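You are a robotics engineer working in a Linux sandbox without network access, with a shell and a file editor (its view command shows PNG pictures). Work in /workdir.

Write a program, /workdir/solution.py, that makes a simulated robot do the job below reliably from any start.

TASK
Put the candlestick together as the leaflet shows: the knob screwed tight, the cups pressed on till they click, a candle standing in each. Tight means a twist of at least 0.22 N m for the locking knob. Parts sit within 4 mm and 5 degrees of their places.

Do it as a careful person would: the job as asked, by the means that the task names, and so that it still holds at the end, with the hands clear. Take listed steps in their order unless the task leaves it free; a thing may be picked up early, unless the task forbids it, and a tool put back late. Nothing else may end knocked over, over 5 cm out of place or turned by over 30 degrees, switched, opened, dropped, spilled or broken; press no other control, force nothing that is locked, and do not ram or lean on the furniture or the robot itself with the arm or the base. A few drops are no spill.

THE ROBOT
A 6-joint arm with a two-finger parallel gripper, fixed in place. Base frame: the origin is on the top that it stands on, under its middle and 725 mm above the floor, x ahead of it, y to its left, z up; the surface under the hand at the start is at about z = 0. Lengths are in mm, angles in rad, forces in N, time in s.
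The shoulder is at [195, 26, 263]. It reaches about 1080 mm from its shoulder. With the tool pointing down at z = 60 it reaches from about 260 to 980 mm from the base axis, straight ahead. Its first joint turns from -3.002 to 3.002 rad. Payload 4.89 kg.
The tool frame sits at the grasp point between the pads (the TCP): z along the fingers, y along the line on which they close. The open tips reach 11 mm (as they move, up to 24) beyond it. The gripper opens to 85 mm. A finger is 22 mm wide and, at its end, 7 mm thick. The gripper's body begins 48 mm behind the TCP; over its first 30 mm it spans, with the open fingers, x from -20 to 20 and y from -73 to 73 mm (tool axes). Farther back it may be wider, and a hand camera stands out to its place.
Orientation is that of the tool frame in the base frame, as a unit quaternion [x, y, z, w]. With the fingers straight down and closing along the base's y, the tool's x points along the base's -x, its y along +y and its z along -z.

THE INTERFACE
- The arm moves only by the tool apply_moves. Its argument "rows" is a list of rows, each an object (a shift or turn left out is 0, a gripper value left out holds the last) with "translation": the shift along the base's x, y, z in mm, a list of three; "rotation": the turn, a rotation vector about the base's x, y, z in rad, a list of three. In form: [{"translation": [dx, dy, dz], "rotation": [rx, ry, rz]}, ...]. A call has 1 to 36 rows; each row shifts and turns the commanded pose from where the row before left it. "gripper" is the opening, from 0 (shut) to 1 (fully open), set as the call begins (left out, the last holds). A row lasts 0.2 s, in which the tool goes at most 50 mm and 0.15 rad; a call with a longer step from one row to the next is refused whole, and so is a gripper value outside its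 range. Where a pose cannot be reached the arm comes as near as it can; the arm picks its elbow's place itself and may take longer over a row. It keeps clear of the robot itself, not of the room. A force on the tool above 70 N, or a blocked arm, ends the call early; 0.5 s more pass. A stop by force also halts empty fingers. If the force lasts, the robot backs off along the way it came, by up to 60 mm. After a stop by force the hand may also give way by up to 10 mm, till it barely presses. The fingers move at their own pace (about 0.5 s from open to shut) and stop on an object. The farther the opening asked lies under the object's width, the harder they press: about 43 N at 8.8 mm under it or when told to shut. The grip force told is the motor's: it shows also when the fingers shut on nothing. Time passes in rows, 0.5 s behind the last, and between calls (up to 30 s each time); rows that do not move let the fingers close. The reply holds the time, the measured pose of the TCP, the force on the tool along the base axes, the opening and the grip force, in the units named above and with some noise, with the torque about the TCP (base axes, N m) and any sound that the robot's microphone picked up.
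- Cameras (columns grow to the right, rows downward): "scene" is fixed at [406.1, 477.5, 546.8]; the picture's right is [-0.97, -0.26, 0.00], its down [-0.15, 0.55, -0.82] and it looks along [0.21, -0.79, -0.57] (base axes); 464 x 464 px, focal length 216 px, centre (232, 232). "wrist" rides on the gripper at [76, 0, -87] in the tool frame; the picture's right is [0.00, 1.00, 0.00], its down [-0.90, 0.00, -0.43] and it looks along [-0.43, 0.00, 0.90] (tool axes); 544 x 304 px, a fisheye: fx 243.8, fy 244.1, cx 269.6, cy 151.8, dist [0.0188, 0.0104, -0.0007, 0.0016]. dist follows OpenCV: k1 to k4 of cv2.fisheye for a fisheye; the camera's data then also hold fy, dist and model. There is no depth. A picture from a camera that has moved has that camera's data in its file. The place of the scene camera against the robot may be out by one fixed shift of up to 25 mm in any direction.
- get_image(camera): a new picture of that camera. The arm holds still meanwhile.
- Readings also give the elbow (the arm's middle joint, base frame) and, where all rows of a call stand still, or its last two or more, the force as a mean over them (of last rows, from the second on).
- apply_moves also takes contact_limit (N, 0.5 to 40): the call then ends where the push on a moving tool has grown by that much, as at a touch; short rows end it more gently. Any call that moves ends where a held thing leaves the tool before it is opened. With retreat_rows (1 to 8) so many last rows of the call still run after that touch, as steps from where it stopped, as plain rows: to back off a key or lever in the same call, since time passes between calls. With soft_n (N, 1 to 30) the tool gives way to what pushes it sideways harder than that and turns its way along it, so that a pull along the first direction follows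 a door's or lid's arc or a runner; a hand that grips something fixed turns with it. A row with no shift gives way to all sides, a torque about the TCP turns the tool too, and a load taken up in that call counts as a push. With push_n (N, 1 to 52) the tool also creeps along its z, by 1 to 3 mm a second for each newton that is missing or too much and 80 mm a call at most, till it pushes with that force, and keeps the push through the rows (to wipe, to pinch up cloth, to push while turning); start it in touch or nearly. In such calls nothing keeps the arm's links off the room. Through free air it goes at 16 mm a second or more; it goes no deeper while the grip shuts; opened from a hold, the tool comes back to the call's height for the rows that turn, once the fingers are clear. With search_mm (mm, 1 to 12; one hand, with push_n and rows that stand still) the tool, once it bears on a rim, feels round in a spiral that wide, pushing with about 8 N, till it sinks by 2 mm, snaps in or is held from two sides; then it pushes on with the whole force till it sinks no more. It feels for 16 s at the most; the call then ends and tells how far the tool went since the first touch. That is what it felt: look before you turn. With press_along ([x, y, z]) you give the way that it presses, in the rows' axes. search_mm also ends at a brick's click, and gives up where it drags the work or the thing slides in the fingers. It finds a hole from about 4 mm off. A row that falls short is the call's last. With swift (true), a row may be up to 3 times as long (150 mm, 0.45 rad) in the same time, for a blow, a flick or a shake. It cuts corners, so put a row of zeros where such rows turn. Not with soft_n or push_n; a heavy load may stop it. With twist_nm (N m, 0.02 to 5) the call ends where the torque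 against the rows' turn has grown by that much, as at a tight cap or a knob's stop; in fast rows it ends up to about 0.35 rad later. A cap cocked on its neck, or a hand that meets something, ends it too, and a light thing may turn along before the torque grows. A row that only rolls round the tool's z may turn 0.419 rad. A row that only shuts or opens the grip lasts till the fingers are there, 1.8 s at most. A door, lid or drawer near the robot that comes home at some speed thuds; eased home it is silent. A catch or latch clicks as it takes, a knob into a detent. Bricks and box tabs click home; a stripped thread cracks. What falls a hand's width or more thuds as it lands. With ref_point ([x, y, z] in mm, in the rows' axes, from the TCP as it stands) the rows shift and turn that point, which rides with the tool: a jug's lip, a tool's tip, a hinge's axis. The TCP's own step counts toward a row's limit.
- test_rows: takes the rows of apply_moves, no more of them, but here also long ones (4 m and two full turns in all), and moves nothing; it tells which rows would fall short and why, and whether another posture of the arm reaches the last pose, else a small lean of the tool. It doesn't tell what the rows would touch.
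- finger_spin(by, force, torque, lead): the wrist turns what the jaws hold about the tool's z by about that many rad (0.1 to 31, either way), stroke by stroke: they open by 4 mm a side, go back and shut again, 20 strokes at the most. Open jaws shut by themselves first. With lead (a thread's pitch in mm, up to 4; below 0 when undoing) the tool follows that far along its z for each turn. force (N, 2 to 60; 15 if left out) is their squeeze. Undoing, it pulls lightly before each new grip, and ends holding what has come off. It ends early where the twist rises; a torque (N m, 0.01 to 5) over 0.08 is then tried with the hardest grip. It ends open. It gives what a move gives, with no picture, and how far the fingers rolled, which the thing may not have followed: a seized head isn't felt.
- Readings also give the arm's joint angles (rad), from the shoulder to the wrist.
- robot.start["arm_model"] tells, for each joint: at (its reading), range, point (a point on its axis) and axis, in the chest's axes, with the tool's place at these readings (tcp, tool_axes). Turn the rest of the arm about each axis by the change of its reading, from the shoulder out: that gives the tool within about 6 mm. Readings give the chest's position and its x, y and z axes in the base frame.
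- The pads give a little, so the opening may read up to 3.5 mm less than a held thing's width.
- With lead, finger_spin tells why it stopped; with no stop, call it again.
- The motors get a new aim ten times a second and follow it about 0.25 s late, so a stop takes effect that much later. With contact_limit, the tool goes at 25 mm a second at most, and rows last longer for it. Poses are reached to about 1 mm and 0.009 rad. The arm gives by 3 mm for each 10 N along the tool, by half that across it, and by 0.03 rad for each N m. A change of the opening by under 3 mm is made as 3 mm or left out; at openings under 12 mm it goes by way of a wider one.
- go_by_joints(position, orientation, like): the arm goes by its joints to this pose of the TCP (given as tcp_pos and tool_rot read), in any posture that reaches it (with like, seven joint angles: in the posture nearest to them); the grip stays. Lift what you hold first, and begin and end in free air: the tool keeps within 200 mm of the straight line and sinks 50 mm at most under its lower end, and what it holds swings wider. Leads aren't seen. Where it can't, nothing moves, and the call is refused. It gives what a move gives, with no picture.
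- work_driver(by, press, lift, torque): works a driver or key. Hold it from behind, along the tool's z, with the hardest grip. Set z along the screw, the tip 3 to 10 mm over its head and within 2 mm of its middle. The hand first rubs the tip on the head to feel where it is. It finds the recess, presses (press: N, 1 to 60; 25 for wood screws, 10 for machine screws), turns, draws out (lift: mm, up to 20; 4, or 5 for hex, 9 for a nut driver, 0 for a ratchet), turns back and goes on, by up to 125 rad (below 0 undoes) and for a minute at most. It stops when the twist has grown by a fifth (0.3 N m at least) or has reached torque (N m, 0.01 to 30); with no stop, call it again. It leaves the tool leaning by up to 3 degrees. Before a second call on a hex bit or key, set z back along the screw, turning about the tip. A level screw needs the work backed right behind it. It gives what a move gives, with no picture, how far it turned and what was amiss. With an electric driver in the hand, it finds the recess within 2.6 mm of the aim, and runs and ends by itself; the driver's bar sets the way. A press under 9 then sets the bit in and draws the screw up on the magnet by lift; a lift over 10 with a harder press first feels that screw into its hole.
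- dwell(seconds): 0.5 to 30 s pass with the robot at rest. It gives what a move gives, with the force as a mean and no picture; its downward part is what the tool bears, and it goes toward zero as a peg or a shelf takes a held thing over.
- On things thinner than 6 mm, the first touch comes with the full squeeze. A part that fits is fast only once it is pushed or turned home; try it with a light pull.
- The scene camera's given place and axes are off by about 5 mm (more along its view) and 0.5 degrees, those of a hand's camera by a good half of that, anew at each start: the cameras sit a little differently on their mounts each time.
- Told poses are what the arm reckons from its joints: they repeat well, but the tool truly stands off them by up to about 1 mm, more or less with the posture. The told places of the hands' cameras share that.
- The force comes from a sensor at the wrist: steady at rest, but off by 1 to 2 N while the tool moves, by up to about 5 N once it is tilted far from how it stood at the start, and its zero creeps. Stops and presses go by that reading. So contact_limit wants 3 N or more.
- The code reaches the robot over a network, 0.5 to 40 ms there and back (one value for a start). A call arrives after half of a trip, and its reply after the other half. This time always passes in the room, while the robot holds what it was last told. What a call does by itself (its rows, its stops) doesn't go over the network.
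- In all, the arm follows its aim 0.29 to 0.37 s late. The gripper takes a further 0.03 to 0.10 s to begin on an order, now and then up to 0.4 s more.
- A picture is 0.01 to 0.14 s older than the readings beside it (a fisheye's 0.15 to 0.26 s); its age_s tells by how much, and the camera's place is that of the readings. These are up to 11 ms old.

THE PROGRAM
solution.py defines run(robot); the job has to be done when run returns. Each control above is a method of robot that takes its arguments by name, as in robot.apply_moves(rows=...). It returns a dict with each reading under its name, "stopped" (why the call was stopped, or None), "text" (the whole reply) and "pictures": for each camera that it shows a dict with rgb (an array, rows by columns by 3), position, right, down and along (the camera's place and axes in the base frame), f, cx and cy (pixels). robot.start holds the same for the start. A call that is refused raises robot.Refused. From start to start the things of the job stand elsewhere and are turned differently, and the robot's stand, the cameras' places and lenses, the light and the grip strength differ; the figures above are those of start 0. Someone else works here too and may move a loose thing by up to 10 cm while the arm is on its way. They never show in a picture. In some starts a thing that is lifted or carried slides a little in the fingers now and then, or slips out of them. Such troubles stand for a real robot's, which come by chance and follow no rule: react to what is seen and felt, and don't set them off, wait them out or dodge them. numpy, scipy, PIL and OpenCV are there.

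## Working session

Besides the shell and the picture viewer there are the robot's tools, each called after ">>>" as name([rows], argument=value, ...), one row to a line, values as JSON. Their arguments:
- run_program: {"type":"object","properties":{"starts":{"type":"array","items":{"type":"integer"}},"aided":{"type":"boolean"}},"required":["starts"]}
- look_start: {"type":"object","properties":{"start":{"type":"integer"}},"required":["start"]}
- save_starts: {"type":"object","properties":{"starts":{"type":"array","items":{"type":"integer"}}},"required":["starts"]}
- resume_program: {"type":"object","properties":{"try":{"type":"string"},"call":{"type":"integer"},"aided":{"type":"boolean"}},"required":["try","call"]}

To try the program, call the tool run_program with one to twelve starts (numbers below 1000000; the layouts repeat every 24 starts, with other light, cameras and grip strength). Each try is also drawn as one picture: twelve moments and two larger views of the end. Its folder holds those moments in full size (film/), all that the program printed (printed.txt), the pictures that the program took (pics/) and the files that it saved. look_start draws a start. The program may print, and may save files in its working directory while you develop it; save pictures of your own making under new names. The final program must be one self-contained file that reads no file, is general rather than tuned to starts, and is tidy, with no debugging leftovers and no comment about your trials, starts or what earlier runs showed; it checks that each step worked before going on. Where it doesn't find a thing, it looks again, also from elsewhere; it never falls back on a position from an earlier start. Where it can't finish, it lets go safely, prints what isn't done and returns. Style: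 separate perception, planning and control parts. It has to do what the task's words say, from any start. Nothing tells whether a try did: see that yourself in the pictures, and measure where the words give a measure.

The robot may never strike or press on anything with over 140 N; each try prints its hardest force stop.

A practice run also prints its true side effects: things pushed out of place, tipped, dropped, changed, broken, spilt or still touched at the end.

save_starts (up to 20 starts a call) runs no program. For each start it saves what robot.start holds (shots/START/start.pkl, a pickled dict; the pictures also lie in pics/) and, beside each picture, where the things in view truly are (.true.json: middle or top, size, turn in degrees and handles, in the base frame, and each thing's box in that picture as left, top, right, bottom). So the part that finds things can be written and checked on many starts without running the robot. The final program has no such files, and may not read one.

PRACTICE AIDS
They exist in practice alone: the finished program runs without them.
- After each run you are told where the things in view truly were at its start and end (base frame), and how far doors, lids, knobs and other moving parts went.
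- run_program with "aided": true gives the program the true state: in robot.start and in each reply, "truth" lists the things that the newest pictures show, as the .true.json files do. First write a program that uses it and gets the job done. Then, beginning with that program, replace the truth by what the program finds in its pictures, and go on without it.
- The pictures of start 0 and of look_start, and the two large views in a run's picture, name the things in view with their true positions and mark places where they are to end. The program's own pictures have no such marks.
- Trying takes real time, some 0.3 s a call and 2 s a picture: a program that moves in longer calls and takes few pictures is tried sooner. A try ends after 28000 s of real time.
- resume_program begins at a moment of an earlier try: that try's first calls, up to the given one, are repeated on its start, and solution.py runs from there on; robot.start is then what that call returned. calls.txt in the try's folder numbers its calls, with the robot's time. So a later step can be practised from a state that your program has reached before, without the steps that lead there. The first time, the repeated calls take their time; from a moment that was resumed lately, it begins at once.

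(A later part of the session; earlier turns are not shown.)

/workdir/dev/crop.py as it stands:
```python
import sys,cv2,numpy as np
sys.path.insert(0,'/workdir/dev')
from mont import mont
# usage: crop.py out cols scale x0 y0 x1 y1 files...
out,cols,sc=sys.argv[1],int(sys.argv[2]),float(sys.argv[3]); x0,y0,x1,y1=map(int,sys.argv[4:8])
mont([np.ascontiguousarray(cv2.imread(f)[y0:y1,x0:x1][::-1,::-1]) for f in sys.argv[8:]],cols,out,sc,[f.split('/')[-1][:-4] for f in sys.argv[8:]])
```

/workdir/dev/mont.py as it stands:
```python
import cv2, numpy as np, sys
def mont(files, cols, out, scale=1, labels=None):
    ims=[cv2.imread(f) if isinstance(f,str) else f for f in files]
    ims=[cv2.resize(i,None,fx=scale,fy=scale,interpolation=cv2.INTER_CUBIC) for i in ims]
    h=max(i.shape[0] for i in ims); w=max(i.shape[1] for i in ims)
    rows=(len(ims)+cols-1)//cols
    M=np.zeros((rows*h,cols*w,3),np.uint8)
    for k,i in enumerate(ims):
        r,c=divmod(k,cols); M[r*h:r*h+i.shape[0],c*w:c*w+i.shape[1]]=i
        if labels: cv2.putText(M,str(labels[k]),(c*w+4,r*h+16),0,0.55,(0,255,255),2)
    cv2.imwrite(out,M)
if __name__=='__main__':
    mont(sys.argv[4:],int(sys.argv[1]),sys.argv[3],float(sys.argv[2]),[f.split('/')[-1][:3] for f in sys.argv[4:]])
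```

>>> run_program(starts=[9], aided=true)

```text
start 9: the program ran to its end; ended at 204 s after 158 calls; force stops 0; side effects: none; picture: runs/007_start9/film.png
truly, at the start (base frame, mm): candlestick foot middle [525.0, -45.0, 57.0], turned -178.0 degrees; candlestick arm middle [882.0, -329.0, 40.0], turned -125.0 degrees; taper candle middle [417.0, -347.0, 54.0], turned 174.0 degrees; candlestick arm middle [848.0, -305.0, 40.0], turned -125.0 degrees; taper candle middle [367.0, -342.0, 54.0], turned 174.0 degrees; candlestick arm middle [814.0, -280.0, 40.0], turned -125.0 degrees; taper candle middle [317.0, -337.0, 54.0], turned 174.0 degrees; candlestick arm middle [779.0, -256.0, 40.0], turned -125.0 degrees; taper candle middle [267.0, -332.0, 54.0], turned 174.0 degrees; candle cup middle [650.0, -321.0, 18.0], turned -100.0 degrees; candle cup middle [219.0, -139.0, 18.0], turned 68.0 degrees; candle cup middle [119.0, -298.0, 18.0], turned -77.0 degrees; candle cup middle [196.0, -440.0, 18.0], turned -111.0 degrees; locking knob middle [569.0, -295.0, 20.0], turned -156.0 degrees
truly, at the end (base frame, mm): candlestick foot middle [496.0, -87.0, 57.0], turned -176.0 degrees; candlestick arm middle [882.0, -329.0, 40.0], turned -125.0 degrees; taper candle middle [417.0, -347.0, 54.0], turned 174.0 degrees; candlestick arm middle [848.0, -305.0, 40.0], turned -125.0 degrees; taper candle middle [367.0, -342.0, 54.0], turned 174.0 degrees; candlestick arm middle [814.0, -280.0, 40.0], turned -125.0 degrees; taper candle middle [317.0, -337.0, 54.0], turned 174.0 degrees; candlestick arm middle [779.0, -256.0, 40.0], turned -125.0 degrees; taper candle middle [267.0, -332.0, 54.0], turned 174.0 degrees; candle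 cup middle [650.0, -321.0, 18.0], turned -100.0 degrees; candle cup middle [219.0, -139.0, 18.0], turned 68.0 degrees; candle cup middle [119.0, -298.0, 18.0], turned -77.0 degrees; candle cup middle [196.0, -440.0, 18.0], turned -111.0 degrees; locking knob middle [569.0, -295.0, 20.0], turned -156.0 degrees; candle holder middle [342.0, -340.0, 14.0], turned 174.0 degrees; leaflet middle [541.0, -539.0, 133.0], turned -176.0 degrees
```

```bash
cd /workdir; cd $(ls -d runs/*start9 | tail -1); pwd; python3 ../../dev/crop.py ../../view/a.png 3 3.2 180 70 360 230 foot10.png foot12.png arm7.png knob5.png cup5.png candle5.png
```

```text
/workdir/runs/007_start9
```

View /workdir/view/a.png

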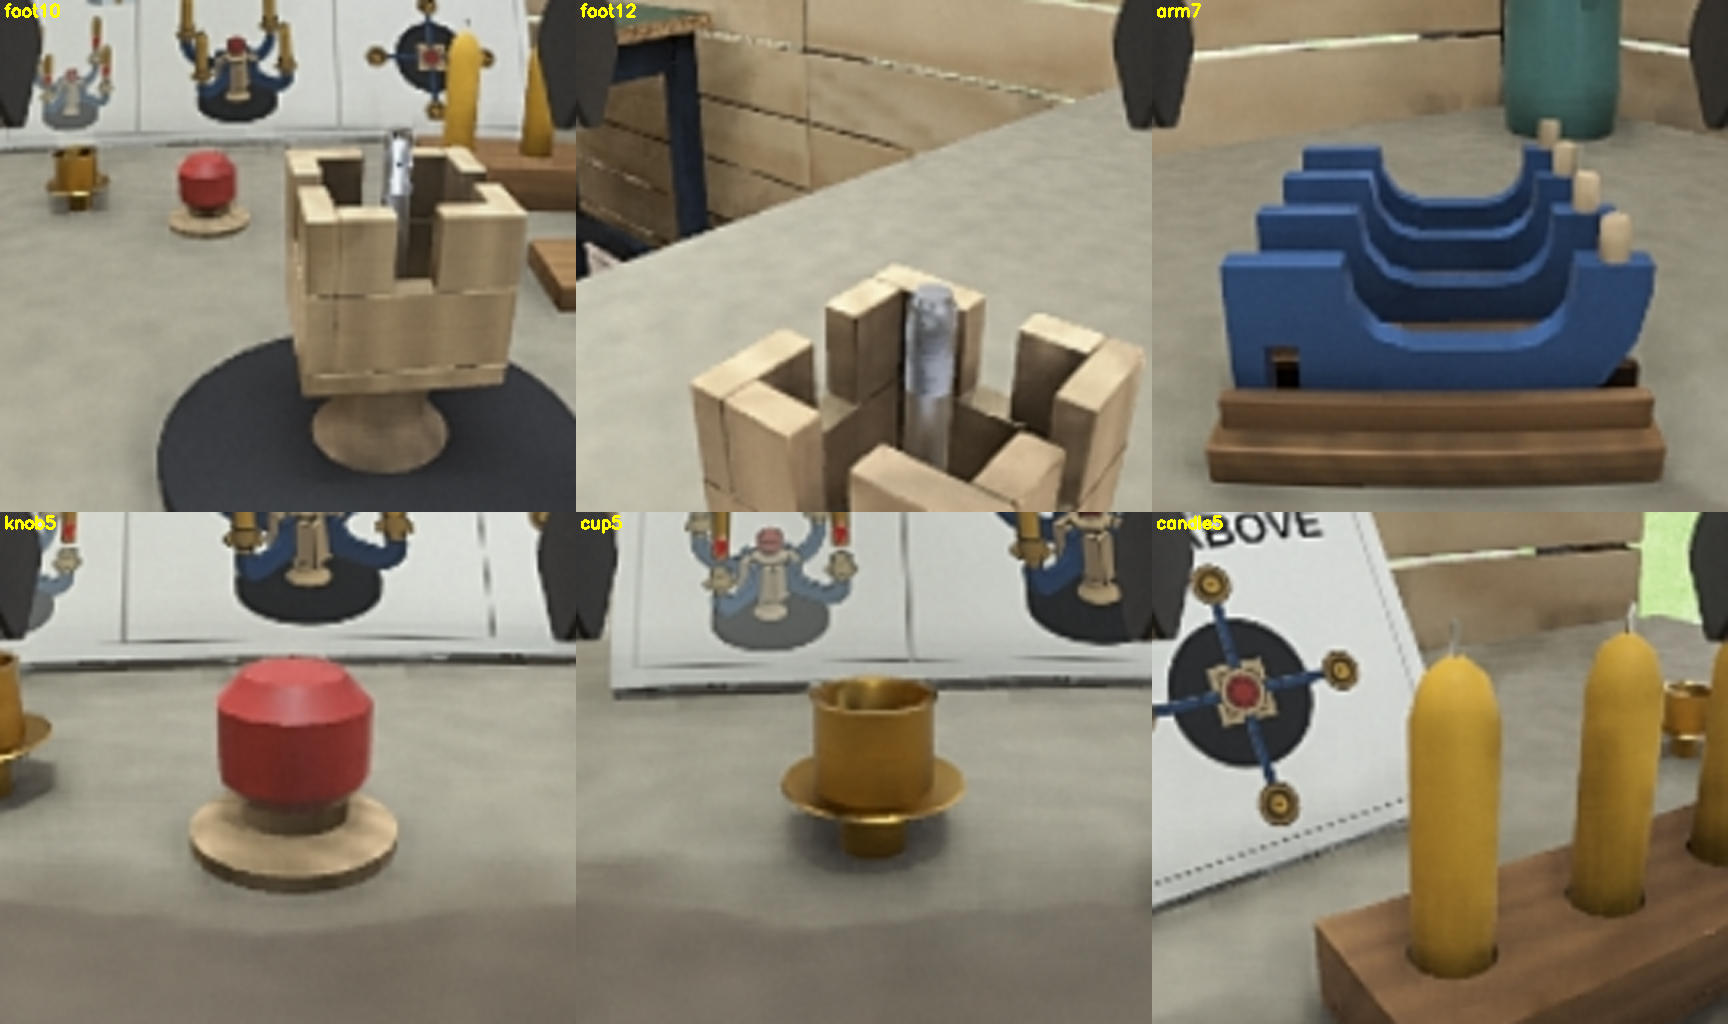

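```bash
cd /workdir; cat > dev/geo.py <<'E'
import numpy as np, cv2, pickle
from scipy.spatial.transform import Rotation as Rot
from scipy.optimize import least_squares
from scipy.ndimage import map_coordinates
np.set_printoptions(precision=2,suppress=True,linewidth=200)
class View:
    def __init__(s,P):
        s.P=P; s.rgb=P['rgb']; s.R0=np.array([P['right'],P['down'],P['along']],float).T
        u,_,vt=np.linalg.svd(s.R0); s.R0=u@vt; s.p0=np.array(P['position'],float)
        s.f=np.array([P['f'],P.get('fy',P['f'])]); s.c=np.array([P['cx'],P['cy']]); s.k=np.array(P['dist'])
        s.img=cv2.GaussianBlur(s.rgb.astype(np.float32),(0,0),0.6)
        s.cal=np.zeros(9)
    def pose(s,cal=None):
        cal=s.cal if cal is None else cal
        return s.R0@Rot.from_rotvec(cal[3:6]/100).as_matrix(), s.p0+s.R0@cal[:3]
    def project(s,X,cal=None):
        cal=s.cal if cal is None else cal
        R,p=s.pose(cal); x=(X-p)@R; r=np.hypot(x[...,0],x[...,1])+1e-9; t=np.arctan2(r,x[...,2]); t2=t*t
        td=t*(1+t2*(s.k[0]+t2*(s.k[1]+t2*(s.k[2]+t2*s.k[3]))))
        return x[...,:2]*(td/r)[...,None]*s.f*(1+cal[6]/100)+s.c+cal[7:9]
    def rays(s,uv):
        m=(np.array(uv,float)-s.c-s.cal[7:9])/s.f/(1+s.cal[6]/100); td=np.linalg.norm(m,axis=-1)+1e-12; t=td.copy()
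        for _ in range(8):
            t2=t*t; t=td/(1+t2*(s.k[0]+t2*(s.k[1]+t2*(s.k[2]+t2*s.k[3]))))
        d=np.concatenate([m*(np.sin(t)/td)[...,None],np.cos(t)[...,None]],-1); R,p=s.pose(); return p,d@R.T
    def rect(s,o,u,v,ur,vr,sc):
        U,V=np.meshgrid(np.arange(ur[0]*sc,ur[1]*sc)/sc,np.arange(vr[1]*sc,vr[0]*sc,-1)/sc)
        uv=s.project(np.array(o)+U[...,None]*np.array(u)+V[...,None]*np.array(v)).astype(np.float32)
        return cv2.remap(s.rgb[...,::-1].copy(),uv[...,0],uv[...,1],cv2.INTER_CUBIC)
def grid(im,ur,vr,sc,step=10):
    im=im.copy(); ov=im.copy()
    for a in range(int(np.ceil(ur[0]/step))*step,int(ur[1]),step):
        x=int((a-ur[0])*sc); cv2.line(ov,(x,0),(x,im.shape[0]),(0,255,0),1); cv2.putText(im,str(a),(x+2,12),0,0.4,(0,255,255),1)
    for a in range(int(np.ceil(vr[0]/step))*step,int(vr[1]),step):
        y=int((vr[1]-a)*sc); cv2.line(ov,(0,y),(im.shape[1],y),(0,255,0),1); cv2.putText(im,str(a),(2,y-2),0,0.4,(0,255,255),1)
    return cv2.addWeighted(im,0.7,ov,0.3,0)
def load(f): return View(pickle.load(open(f,'rb')))
def seg(a,b,n,m=0.12):
    a=np.array(a,float);b=np.array(b,float);t=np.linspace(m,1-m,n)[:,None]
    return a+(b-a)*t,np.tile((b-a)/np.linalg.norm(b-a),(n,1))
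def circ(r,z,n,c=(0,0)):
    a=np.arange(n)*2*np.pi/n
    return np.c_[c[0]+r*np.cos(a),c[1]+r*np.sin(a),np.full(n,z)],np.c_[-np.sin(a),np.cos(a),0*a]
def cat(l): return np.vstack([x[0] for x in l]),np.vstack([x[1] for x in l])
def Rz(a): return Rot.from_euler('z',a).as_matrix()
def visible(P,cam,inside,d0=1.5):
    d=cam-P; d/=np.linalg.norm(d,axis=1)[:,None]
    t=np.arange(d0,110,1.0)
    return ~inside(P[:,None]+d[:,None]*t[None,:,None]).any(1)
def measure(v,X,T,W,thr=6):
    uv=v.project(X); t=v.project(X+0.3*T)-uv; t/=np.linalg.norm(t,axis=1)[:,None]+1e-9; n=np.c_[-t[:,1],t[:,0]]
    s=np.arange(-W-1,W+1.01,0.25)
    prof=0
    for o in (-1,0,1):
        q=(uv[:,None]+n[:,None]*s[None,:,None]+o*t[:,None]).astype(np.float32)
        prof=prof+cv2.remap(v.img,q[...,0],q[...,1],cv2.INTER_CUBIC)/3
    g=np.linalg.norm(prof[:,4:]-prof[:,:-4],axis=2); s=s[2:-2]
    pk=(g[:,1:-1]>=g[:,:-2])&(g[:,1:-1]>g[:,2:])
    sc=np.where(pk,g[:,1:-1]*np.exp(-0.5*(s[1:-1]/W)**2),0); i=sc.argmax(1)+1; k=np.arange(len(X))
    a,b,c=g[k,i-1],g[k,i],g[k,i+1]; off=s[i]+0.25*0.5*(a-c)/np.minimum(a-2*b+c,-1e-6)
    ok=(sc.max(1)>thr)&(uv[:,0]>3)&(uv[:,0]<540)&(uv[:,1]>3)&(uv[:,1]<300)&~((uv[:,1]>180)&(np.abs(uv[:,0]-272)>70))&(uv[:,1]<270)
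    return uv+n*off[:,None],n,ok
def fit(views,model,prm,free,Ws=(6,4,3,2,1.5,1.5),cal=None,calfree=(),verbose=True):
    """model(prm,cam_world,i)->X,T,vis"""
    cal=np.zeros(9) if cal is None else cal.copy(); calfree=list(calfree)
    for W in Ws:
        obs=[]
        for i,v in enumerate(views):
            v.cal=cal; X,T,vis=model(prm,v.pose()[1],i,True); q,n,ok=measure(v,X,T,W); obs.append((q,n,ok&vis))
        def unpack(x):
            p=dict(prm); p.update(zip(free,x)); c=cal.copy(); c[calfree]=x[len(free):]; return p,c
        def res(x,split=False):
            p,c=unpack(x); out=[]
            for i,(v,(q,n,ok)) in enumerate(zip(views,obs)):
                X=model(p,v.pose(c)[1],i,False)[0]; out.append(((v.project(X[ok],c)-q[ok])*n[ok]).sum(1))
            return out if split else np.concatenate(out+[0.02*(x-x0)])
        x0=np.r_[[prm[k] for k in free],cal[calfree]]
        r=least_squares(res,x0,loss='cauchy',f_scale=W/5,x_scale='jac',max_nfev=15,diff_step=None); prm,cal=unpack(r.x)
    for v in views: v.cal=cal
    if verbose:
        print({k:round(float(prm[k]),2) for k in free},cal); print('med res',np.array([np.median(np.abs(e)) for e in res(r.x,True)]))
    return prm,cal
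def draw(v,X,sc=4,box=(170,60,370,240)):
    x0,y0,x1,y1=box; im=cv2.resize(v.rgb[y0:y1,x0:x1,::-1],None,fx=sc,fy=sc,interpolation=cv2.INTER_CUBIC)
    for u in (v.project(X)-[x0,y0]+0.5)*sc-0.5: cv2.circle(im,(int(u[0]*16),int(u[1]*16)),16,(0,255,0),-1,cv2.LINE_AA,4)
    return im[::-1,::-1].copy()
E
cat > dev/m_foot.py <<'E'
from geo import *
from mont import mont
D='/workdir/runs/007_start9/'
V=[load(D+f'foot{k:02d}.pkl') for k in range(14)]
for k,v in enumerate(V): print(k,[(t['centre'],t['yaw']) for t in v.P['truth'] if 'foot' in t['name']],end='; ')
ims=[grid(V[k].rect([525,-45,103],[1,0,0],[0,1,0],(-40,40),(-40,40),6),(-40,40),(-40,40),6) for k in (0,3,8)]
mont(ims,3,'/workdir/view/a.png')
E
cd dev; python3 m_foot.py
```

```text
0 [([496.0, -87.0, 57.0], -176.0)]; 1 [([496.0, -87.0, 57.0], -176.0)]; 2 [([496.0, -87.0, 57.0], -176.0)]; 3 [([496.0, -87.0, 57.0], -176.0)]; 4 [([496.0, -87.0, 57.0], -176.0)]; 5 [([496.0, -87.0, 57.0], -176.0)]; 6 [([496.0, -87.0, 57.0], -176.0)]; 7 [([496.0, -87.0, 57.0], -176.0)]; 8 [([496.0, -87.0, 57.0], -176.0)]; 9 [([496.0, -87.0, 57.0], -176.0)]; 10 [([496.0, -87.0, 57.0], -176.0)]; 11 [([496.0, -87.0, 57.0], -176.0)]; 12 [([496.0, -87.0, 57.0], -176.0)]; 13 [([496.0, -87.0, 57.0], -176.0)]; 
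```

View /workdir/view/a.png

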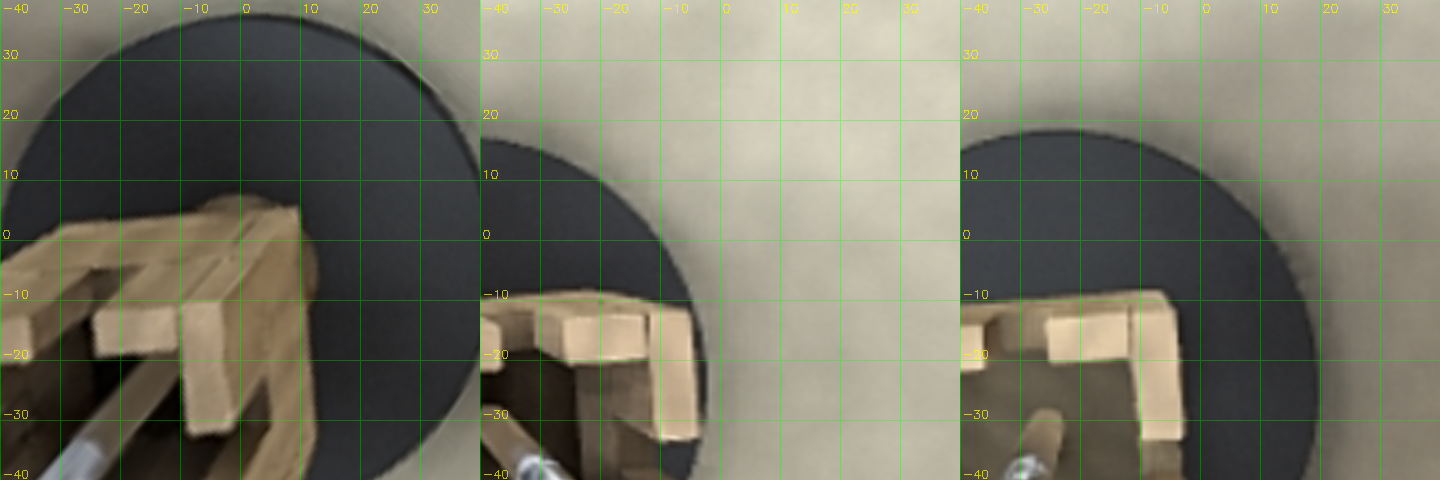

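```bash
cd /workdir/dev; cat > m_foot.py <<'E'
from geo import *
from mont import mont
D='/workdir/runs/007_start9/'
V=[load(D+f'foot{k:02d}.pkl') for k in range(14)]
def foot(p,cam,i,needvis):
    a,b,g,H,S,B=p['a'],p['b'],p['g'],p['H'],p['S'],p['B']
    L=[]
    for k in range(4):
        R=Rz(k*np.pi/2); c=[(a,g,H),(a,a,H),(g,a,H),(g,b,H),(b,b,H),(b,g,H)]
        E=[seg(c[j],c[(j+1)%6],n,m) for j,(n,m) in enumerate([(6,.12),(6,.12),(2,.35),(4,.2),(4,.2),(2,.35)])]
        E+=[seg((a,-g,S),(a,g,S),2,.35),seg((b,-g,S),(b,g,S),2,.35),seg((a,a,H),(a,a,B),6),seg((a,g,H),(a,g,S),3,.2),seg((a,-g,H),(a,-g,S),3,.2),seg((a,-a,B),(a,a,B),6)]
        X,T=cat(E); L.append((X@R.T,T@R.T))
    L+=[circ(p['R'],p['D'],48),circ(p['sr'],p['sh'],10)]
    X,T=cat(L); R=Rz(np.radians(p['yaw'])); o=np.array([p['x'],p['y'],0])
    def inside(Q):
        x,y,z=np.abs(Q[...,0]),np.abs(Q[...,1]),Q[...,2]; m=np.maximum(x,y); n=np.minimum(x,y)
        return (m<a-.2)&(z>B+.2)&(z<H-.2)&((m>b+.2)|(z<B+8))&((n>g+.2)|(z<S-.2))|(np.hypot(x,y)<3.5)&(z<114)&(z>B)|(np.hypot(x,y)<14)&(z<B)
    return X@R.T+o,T@R.T,visible(X,(cam-o)@R,inside) if needvis else None
if __name__=='__main__':
    p=dict(x=496,y=-87,yaw=4,a=27,b=19.5,g=5.3,H=103,S=81,B=50,R=72,D=8,sr=3.5,sh=115)
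    p,cal=fit(V,foot,p,['x','y','yaw','H','D'],Ws=(8,6,5,4,3),calfree=range(3))
    p,cal=fit(V,foot,p,list(p),Ws=(5,4,3,2,2,1.5,1.5),cal=cal,calfree=range(6))
    p2,cal2=fit(V,foot,p,list(p),Ws=(1.5,1.5),cal=cal,calfree=range(9))
    p,cal=fit(V,foot,p,list(p),Ws=(1.5,),cal=cal,calfree=range(6))
    pickle.dump((p,cal),open('cal9.pkl','wb'))
    ims=[]
    for k in (3,10,12):
        v=V[k]; X,T,vis=foot(p,v.pose()[1],k,True); c=v.project(np.array([p['x'],p['y'],80])).astype(int); y0=max(0,min(c[1]-70,160))
        ims.append(draw(v,X[vis],4,(c[0]-70,y0,c[0]+70,y0+140)))
    mont(ims,3,'/workdir/view/a.png')
    for k,v in enumerate(V):
        q,_=fit([v],foot,p,['x','y','yaw'],Ws=(1.5,1.5),cal=cal,verbose=False)
        Rt=v.R0@np.array([[0,1,0],[-0.9025,0,-0.4307],[-0.4307,0,0.9025]])
        print(k,np.array([q[n]-p[n] for n in ('x','y','yaw')]), v.p0-Rt@[76.3,0,-86.3]-v.P['tcp'])
E
time python3 m_foot.py
```

```text
{'x': 496.17, 'y': -85.5, 'yaw': 4.5, 'H': 100.57, 'D': 7.34} [0.17 0.08 1.18 0.   0.   0.   0.   0.   0.  ]
med res [0.28 0.43 0.36 0.4  0.3  0.28 0.32 0.36 0.24 0.41 0.3  0.34 0.32 0.55]
{'x': 495.15, 'y': -86.64, 'yaw': 4.3, 'a': 27.92, 'b': 20.15, 'g': 5.56, 'H': 100.55, 'S': 79.61, 'B': 49.98, 'R': 71.95, 'D': 10.4, 'sr': 3.1, 'sh': 114.85} [ 0.79 -0.24 -3.42 -0.17 -0.39  0.27  0.    0.    0.  ]
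med res [0.21 0.3  0.2  0.26 0.18 0.18 0.19 0.19 0.19 0.21 0.22 0.18 0.24 0.24]
{'x': 495.09, 'y': -86.74, 'yaw': 4.31, 'a': 27.98, 'b': 20.2, 'g': 5.58, 'H': 100.56, 'S': 79.58, 'B': 49.87, 'R': 72.08, 'D': 10.22, 'sr': 3.12, 'sh': 114.9} [ 0.75 -0.22 -4.01 -0.08 -0.89  0.22  0.14 -1.28 -0.18]
med res [0.19 0.32 0.19 0.25 0.16 0.18 0.19 0.2  0.17 0.2  0.21 0.19 0.22 0.25]
{'x': 495.13, 'y': -86.66, 'yaw': 4.3, 'a': 27.93, 'b': 20.16, 'g': 5.57, 'H': 100.56, 'S': 79.61, 'B': 49.96, 'R': 71.99, 'D': 10.35, 'sr': 3.11, 'sh': 114.87} [ 0.79 -0.24 -3.51 -0.16 -0.39  0.27  0.    0.    0.  ]
med res [0.2  0.3  0.21 0.26 0.18 0.18 0.19 0.2  0.18 0.21 0.22 0.18 0.24 0.23]
0 [-0.02 -0.14 -0.11] [ 0.05 -0.05  0.16]
1 [-0.26 -0.14 -0.04] [-0.27 -0.11  0.21]
2 [0.04 0.18 0.05] [-0.14  0.2  -0.01]
3 [ 0.19 -0.12 -0.01] [-0.05  0.13 -0.24]
4 [ 0.06 -0.03  0.09] [-0.35 -0.21 -0.15]
5 [0.01 0.04 0.05] [-0.4  -0.12 -0.29]
6 [ 0.13 -0.   -0.03] [-0.22 -0.43 -0.25]
7 [ 0.11  0.07 -0.16] [-0.1  -0.27 -0.28]
8 [-0.13 -0.09  0.04] [-0.39 -0.37 -0.07]
9 [-0.06  0.06 -0.09] [-0.31 -0.14  0.13]
10 [-0.04 -0.37  0.18] [-0.26  0.09  0.01]
11 [0.23 0.07 0.01] [-0.6  -0.13  0.11]
12 [-0.19  0.11 -0.02] [-0.41 -0.07 -0.12]
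13 [-0.15 -0.19  0.03] [-0.54 -0.35 -0.31]
real	0m20.078s
user	0m27.460s
sys	0m0.079s
```

View /workdir/view/a.png

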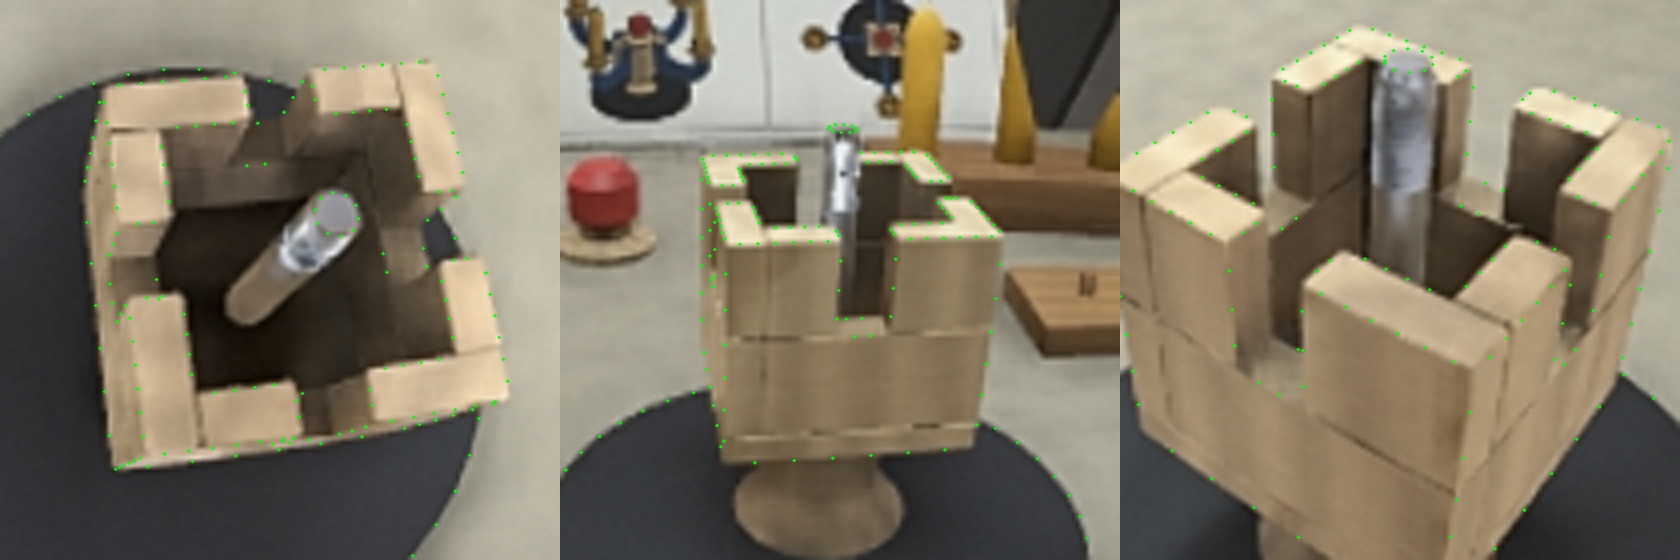

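```bash
cd /workdir/dev; cat > m2.py <<'E'
from geo import *
from mont import mont
D='/workdir/runs/007_start9/'
p,cal=pickle.load(open('cal9.pkl','rb'))
def L(n):
    v=load(D+n+'.pkl'); v.cal=cal; return v
u=Rz(np.radians(-125))[:,0]; n=Rz(np.radians(-125))[:,1]
a=grid(L('arm7').rect(np.array([779,-256,0])-5*n,u,[0,0,1],(-62,62),(0,76),10),(-62,62),(0,76),10,5)
ims=[]
for nm,c,y,vr in (('knob5',[569,-295,0],-1.57,(-12,50)),('cup5',[650,-321,0],-1.57,(-12,50)),('candle5',[417,-347,0],-2.2,(45,107))):
    ims.append(grid(L(nm).rect(c,Rz(y)[:,1],[0,0,1],(-25,25),vr,8.27),(-25,25),vr,8.27,5))
b=np.hstack(ims); w=min(a.shape[1],b.shape[1])
cv2.imwrite('/workdir/view/a.png',np.vstack([a[:,:w],b[:,:w]]))
E
python3 m2.py
```

```text
(no output)
```

View /workdir/view/a.png

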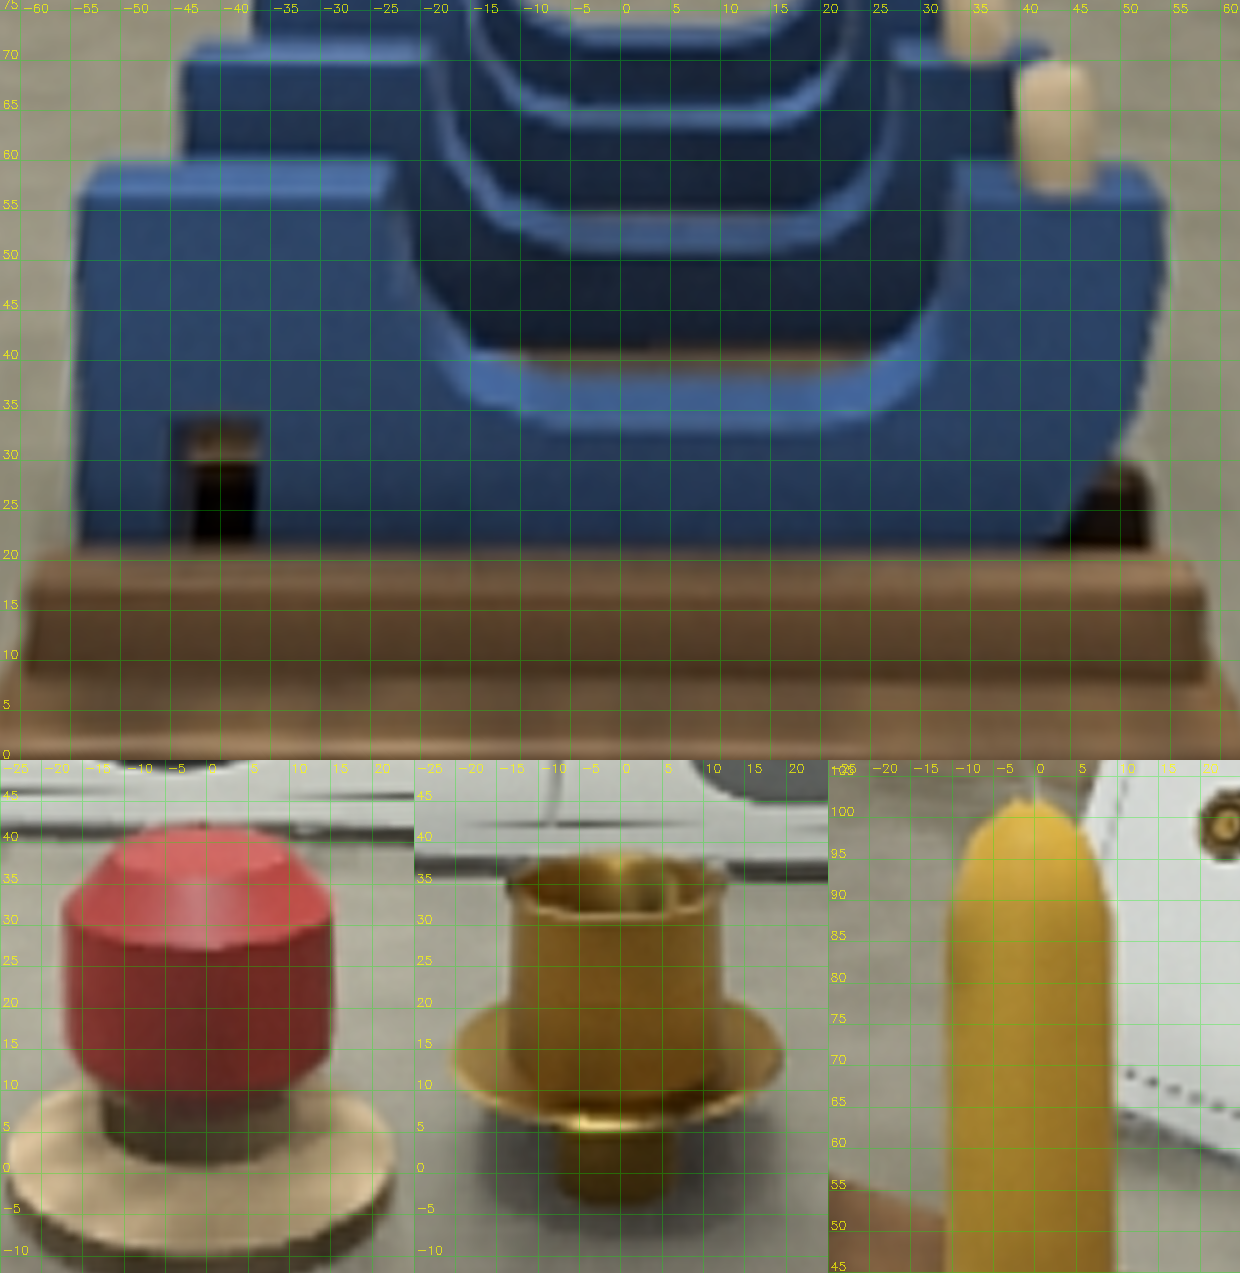

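```bash
cd /workdir/dev; cat > m3.py <<'E'
from geo import *
from mont import mont
from matplotlib.path import Path
E
cat > m3.py <<'E'
from geo import *
from mont import mont
D='/workdir/runs/007_start9/'
_,cal=pickle.load(open('cal9.pkl','rb'))
def sil(r0,z0,r1,z1,cam,n,c=(0,0)):
    out=[]; d=cam[:2]-c; rho=np.hypot(*d); az=np.arctan2(d[1],d[0]); k=(r1-r0)/(z1-z0)
    cs=np.clip((r0+k*(cam[2]-z0))/rho,-1,1); 
    for sg in (1,-1):
        a=az+sg*np.arccos(cs); e=np.array([np.cos(a),np.sin(a)])
        out.append(seg([*(c+r0*e),z0],[*(c+r1*e),z1],n,0.15))
    return cat(out)
def wrap(f):
    def model(p,cam,i,need):
        R=Rz(np.radians(p.get('yaw',0))); o=np.array([p['x'],p['y'],0]); c=(cam-o)@R
        L,inside=f(p,c); X,T=cat(L)
        return X@R.T+o,T@R.T,visible(X,c,inside,1.0) if need else None
    return model
@wrap
def arm(p,c):
    t=p['t']; L=[]
    for y in (-t,t):
        L+=[seg((p['s0'],y,p['H']),(p['s1'],y,p['H']),8),seg((p['s0'],y,p['H']),(p['s0'],y,24),8),seg((p['s2'],y,p['H']),(p['s3'],y,p['H']),5),
            seg((-5,y,p['V']),(18,y,p['V']),6),seg((p['n0'],y,24),(p['n0'],y,p['N']),3,.2),seg((p['n1'],y,24),(p['n1'],y,p['N']),3,.2),seg((p['n0'],y,p['N']),(p['n1'],y,p['N']),3,.25),seg((p['s3'],y,p['H']),(p['s3'],y,48),3,.2)]
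    for s in ('s0','s1','s2','s3'): L.append(seg((p[s],-t,p['H']),(p[s],t,p['H']),3,.25))
    L+=[sil(p['pr'],57,p['pr'],66,c,4,np.array([p['ps'],0])),circ(p['pt'],p['ph'],10,(p['ps'],0))]
    def inside(Q):
        s,y,z=Q[...,0],np.abs(Q[...,1]),Q[...,2]
        top=np.interp(s,[-24.3,-21,-16,-8,19,27,31,34],[56,46,38,33,33,37,44,56])
        notch=(s>p['n0']-.2)&(s<p['n1']+.2)&(z<p['N']+.2)
        return (y<t-.2)&(s>p['s0']+.2)&(s<p['s3']-.2)&(z<top-.4)&~notch|(np.hypot(s-p['ps'],y)<3.5)&(z<67)|(z<22)
    return L,inside
V=[load(D+f'arm{k}.pkl') for k in range(9)]
p=dict(x=779,y=-256,yaw=-125,t=5,s0=-54.5,s1=-24,s2=34,s3=54.5,H=56,V=33,n0=-45.3,n1=-36,N=34,pr=4,ps=43.6,ph=68,pt=3)
p,_=fit(V,arm,p,['x','y','yaw'],Ws=(3,2),cal=cal)
p,_=fit(V,arm,p,[k for k in p if k!='s0'],Ws=(2,1.5,1.5),cal=cal)
def show(V,m,p,ks,z,h=55):
    o=[]
    for k in ks:
        v=V[k]; X,T,vis=m(p,v.pose()[1],k,True); c=v.project(np.array([p['x'],p['y'],z])).astype(int)
        o.append(draw(v,X[vis],220/h,(c[0]-h,c[1]-h,c[0]+h,c[1]+h)))
    return o
ims=show(V,arm,p,(1,3),45,100)
@wrap
def cup(p,c):
    L=[circ(p['R'],p['Rz'],36),circ(p['ro'],p['H'],28),circ(p['ri'],p['H'],24),sil(p['rb'],17,p['rb'],33,c,5),sil(p['rs'],1,p['rs'],11,c,4),circ(p['rs'],0,20)]
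    def inside(Q):
        r,z=np.hypot(Q[...,0],Q[...,1]),Q[...,2]
        return (r<7)&(z<13)|(r<19.5)&(z>12)&(z<14)|(r<12.6)&(r>11)&(z<34.5)&(z>12)
    return L,inside
V=[load(D+f'cup{k}.pkl') for k in range(6)]
p=dict(x=650,y=-321,R=20,Rz=14,ro=13.5,ri=10.7,H=35,rb=13,rs=7.5)
p,_=fit(V,cup,p,['x','y'],Ws=(3,2),cal=cal); p,_=fit(V,cup,p,list(p),Ws=(2,1.5,1.5),cal=cal); ims+=show(V,cup,p,(0,4),20)
@wrap
def knob(p,c):
    L=[circ(p['R'],p['Rz'],36),circ(p['rt'],p['H'],24),circ(p['rh'],p['z1'],28),circ(p['rh'],p['z0'],28),sil(p['rh'],15,p['rh'],31,c,5),sil(p['rn'],5,p['rn'],12,c,3)]
    def inside(Q):
        r,z=np.hypot(Q[...,0],Q[...,1]),Q[...,2]
        return r<np.interp(z,[0,3.5,3.6,13,14,31.5,38.5,38.6],[22.5,22.5,11.5,11.5,16,16,10.5,0])
    return L,inside
V=[load(D+f'knob{k}.pkl') for k in range(6)]
p=dict(x=569,y=-295,R=23,Rz=4,rt=11,H=39,rh=16.5,z1=32,z0=14,rn=12)
p,_=fit(V,knob,p,['x','y'],Ws=(3,2),cal=cal); p,_=fit(V,knob,p,list(p),Ws=(2,1.5,1.5),cal=cal); ims+=show(V,knob,p,(0,4),20)
@wrap
def candle(p,c):
    L=[sil(p['r'],32,p['r'],86,c,12),circ(p['r1'],92,20),circ(p['r2'],97,20),circ(p['r3'],100.5,12)]
    def inside(Q):
        r,z=np.hypot(Q[...,0],Q[...,1]),Q[...,2]
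        return r<np.interp(z,[87,92,97,100.5,102],[9.7,9,7,3.7,0])
    return L[:1],inside
V=[load(D+f'candle{k}.pkl') for k in (0,1,2,4,5)]
p=dict(x=417,y=-347,r=10,r1=9.3,r2=7.3,r3=4)
p,_=fit(V,candle,p,['x','y','r'],Ws=(3,2,1.5),cal=cal); ims+=show(V,candle,p,(0,3),80)
mont(ims,4,'/workdir/view/a.png')
E
python3 m3.py
```

```text
{'x': 779.09, 'y': -256.27, 'yaw': -125.51} [ 0.79 -0.24 -3.51 -0.16 -0.39  0.27  0.    0.    0.  ]
med res [0.29 0.34 0.29 0.56 0.39 0.23 0.49 0.44 0.38]
{'x': 779.17, 'y': -256.1, 'yaw': -125.42, 't': 4.9, 's1': -23.45, 's2': 34.79, 's3': 54.58, 'H': 56.2, 'V': 33.56, 'n0': -45.3, 'n1': -36.33, 'N': 34.02, 'pr': 4.07, 'ps': 44.74, 'ph': 67.41, 'pt': 3.14} [ 0.79 -0.24 -3.51 -0.16 -0.39  0.27  0.    0.    0.  ]
med res [0.17 0.14 0.21 0.53 0.2  0.13 0.19 0.24 0.28]
{'x': 649.68, 'y': -321.05} [ 0.79 -0.24 -3.51 -0.16 -0.39  0.27  0.    0.    0.  ]
med res [0.43 0.67 0.64 0.49 0.99 0.7 ]
{'x': 649.66, 'y': -320.94, 'R': 19.97, 'Rz': 15.21, 'ro': 13.55, 'ri': 11.67, 'H': 35.1, 'rb': 13.0, 'rs': 7.31} [ 0.79 -0.24 -3.51 -0.16 -0.39  0.27  0.    0.    0.  ]
med res [0.14 0.21 0.16 0.28 0.2  0.39]
{'x': 568.06, 'y': -295.22} [ 0.79 -0.24 -3.51 -0.16 -0.39  0.27  0.    0.    0.  ]
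med res [0.43 0.6  0.42 0.39 0.47 0.42]
{'x': 568.07, 'y': -295.03, 'R': 22.97, 'Rz': 3.86, 'rt': 10.76, 'H': 39.15, 'rh': 16.13, 'z1': 33.01, 'z0': 16.98, 'rn': 11.59} [ 0.79 -0.24 -3.51 -0.16 -0.39  0.27  0.    0.    0.  ]
med res [0.22 0.27 0.21 0.2  0.27 0.17]
{'x': 416.34, 'y': -347.06, 'r': 10.2} [ 0.79 -0.24 -3.51 -0.16 -0.39  0.27  0.    0.    0.  ]
med res [0.14 0.15 0.2  0.19 0.19]
```

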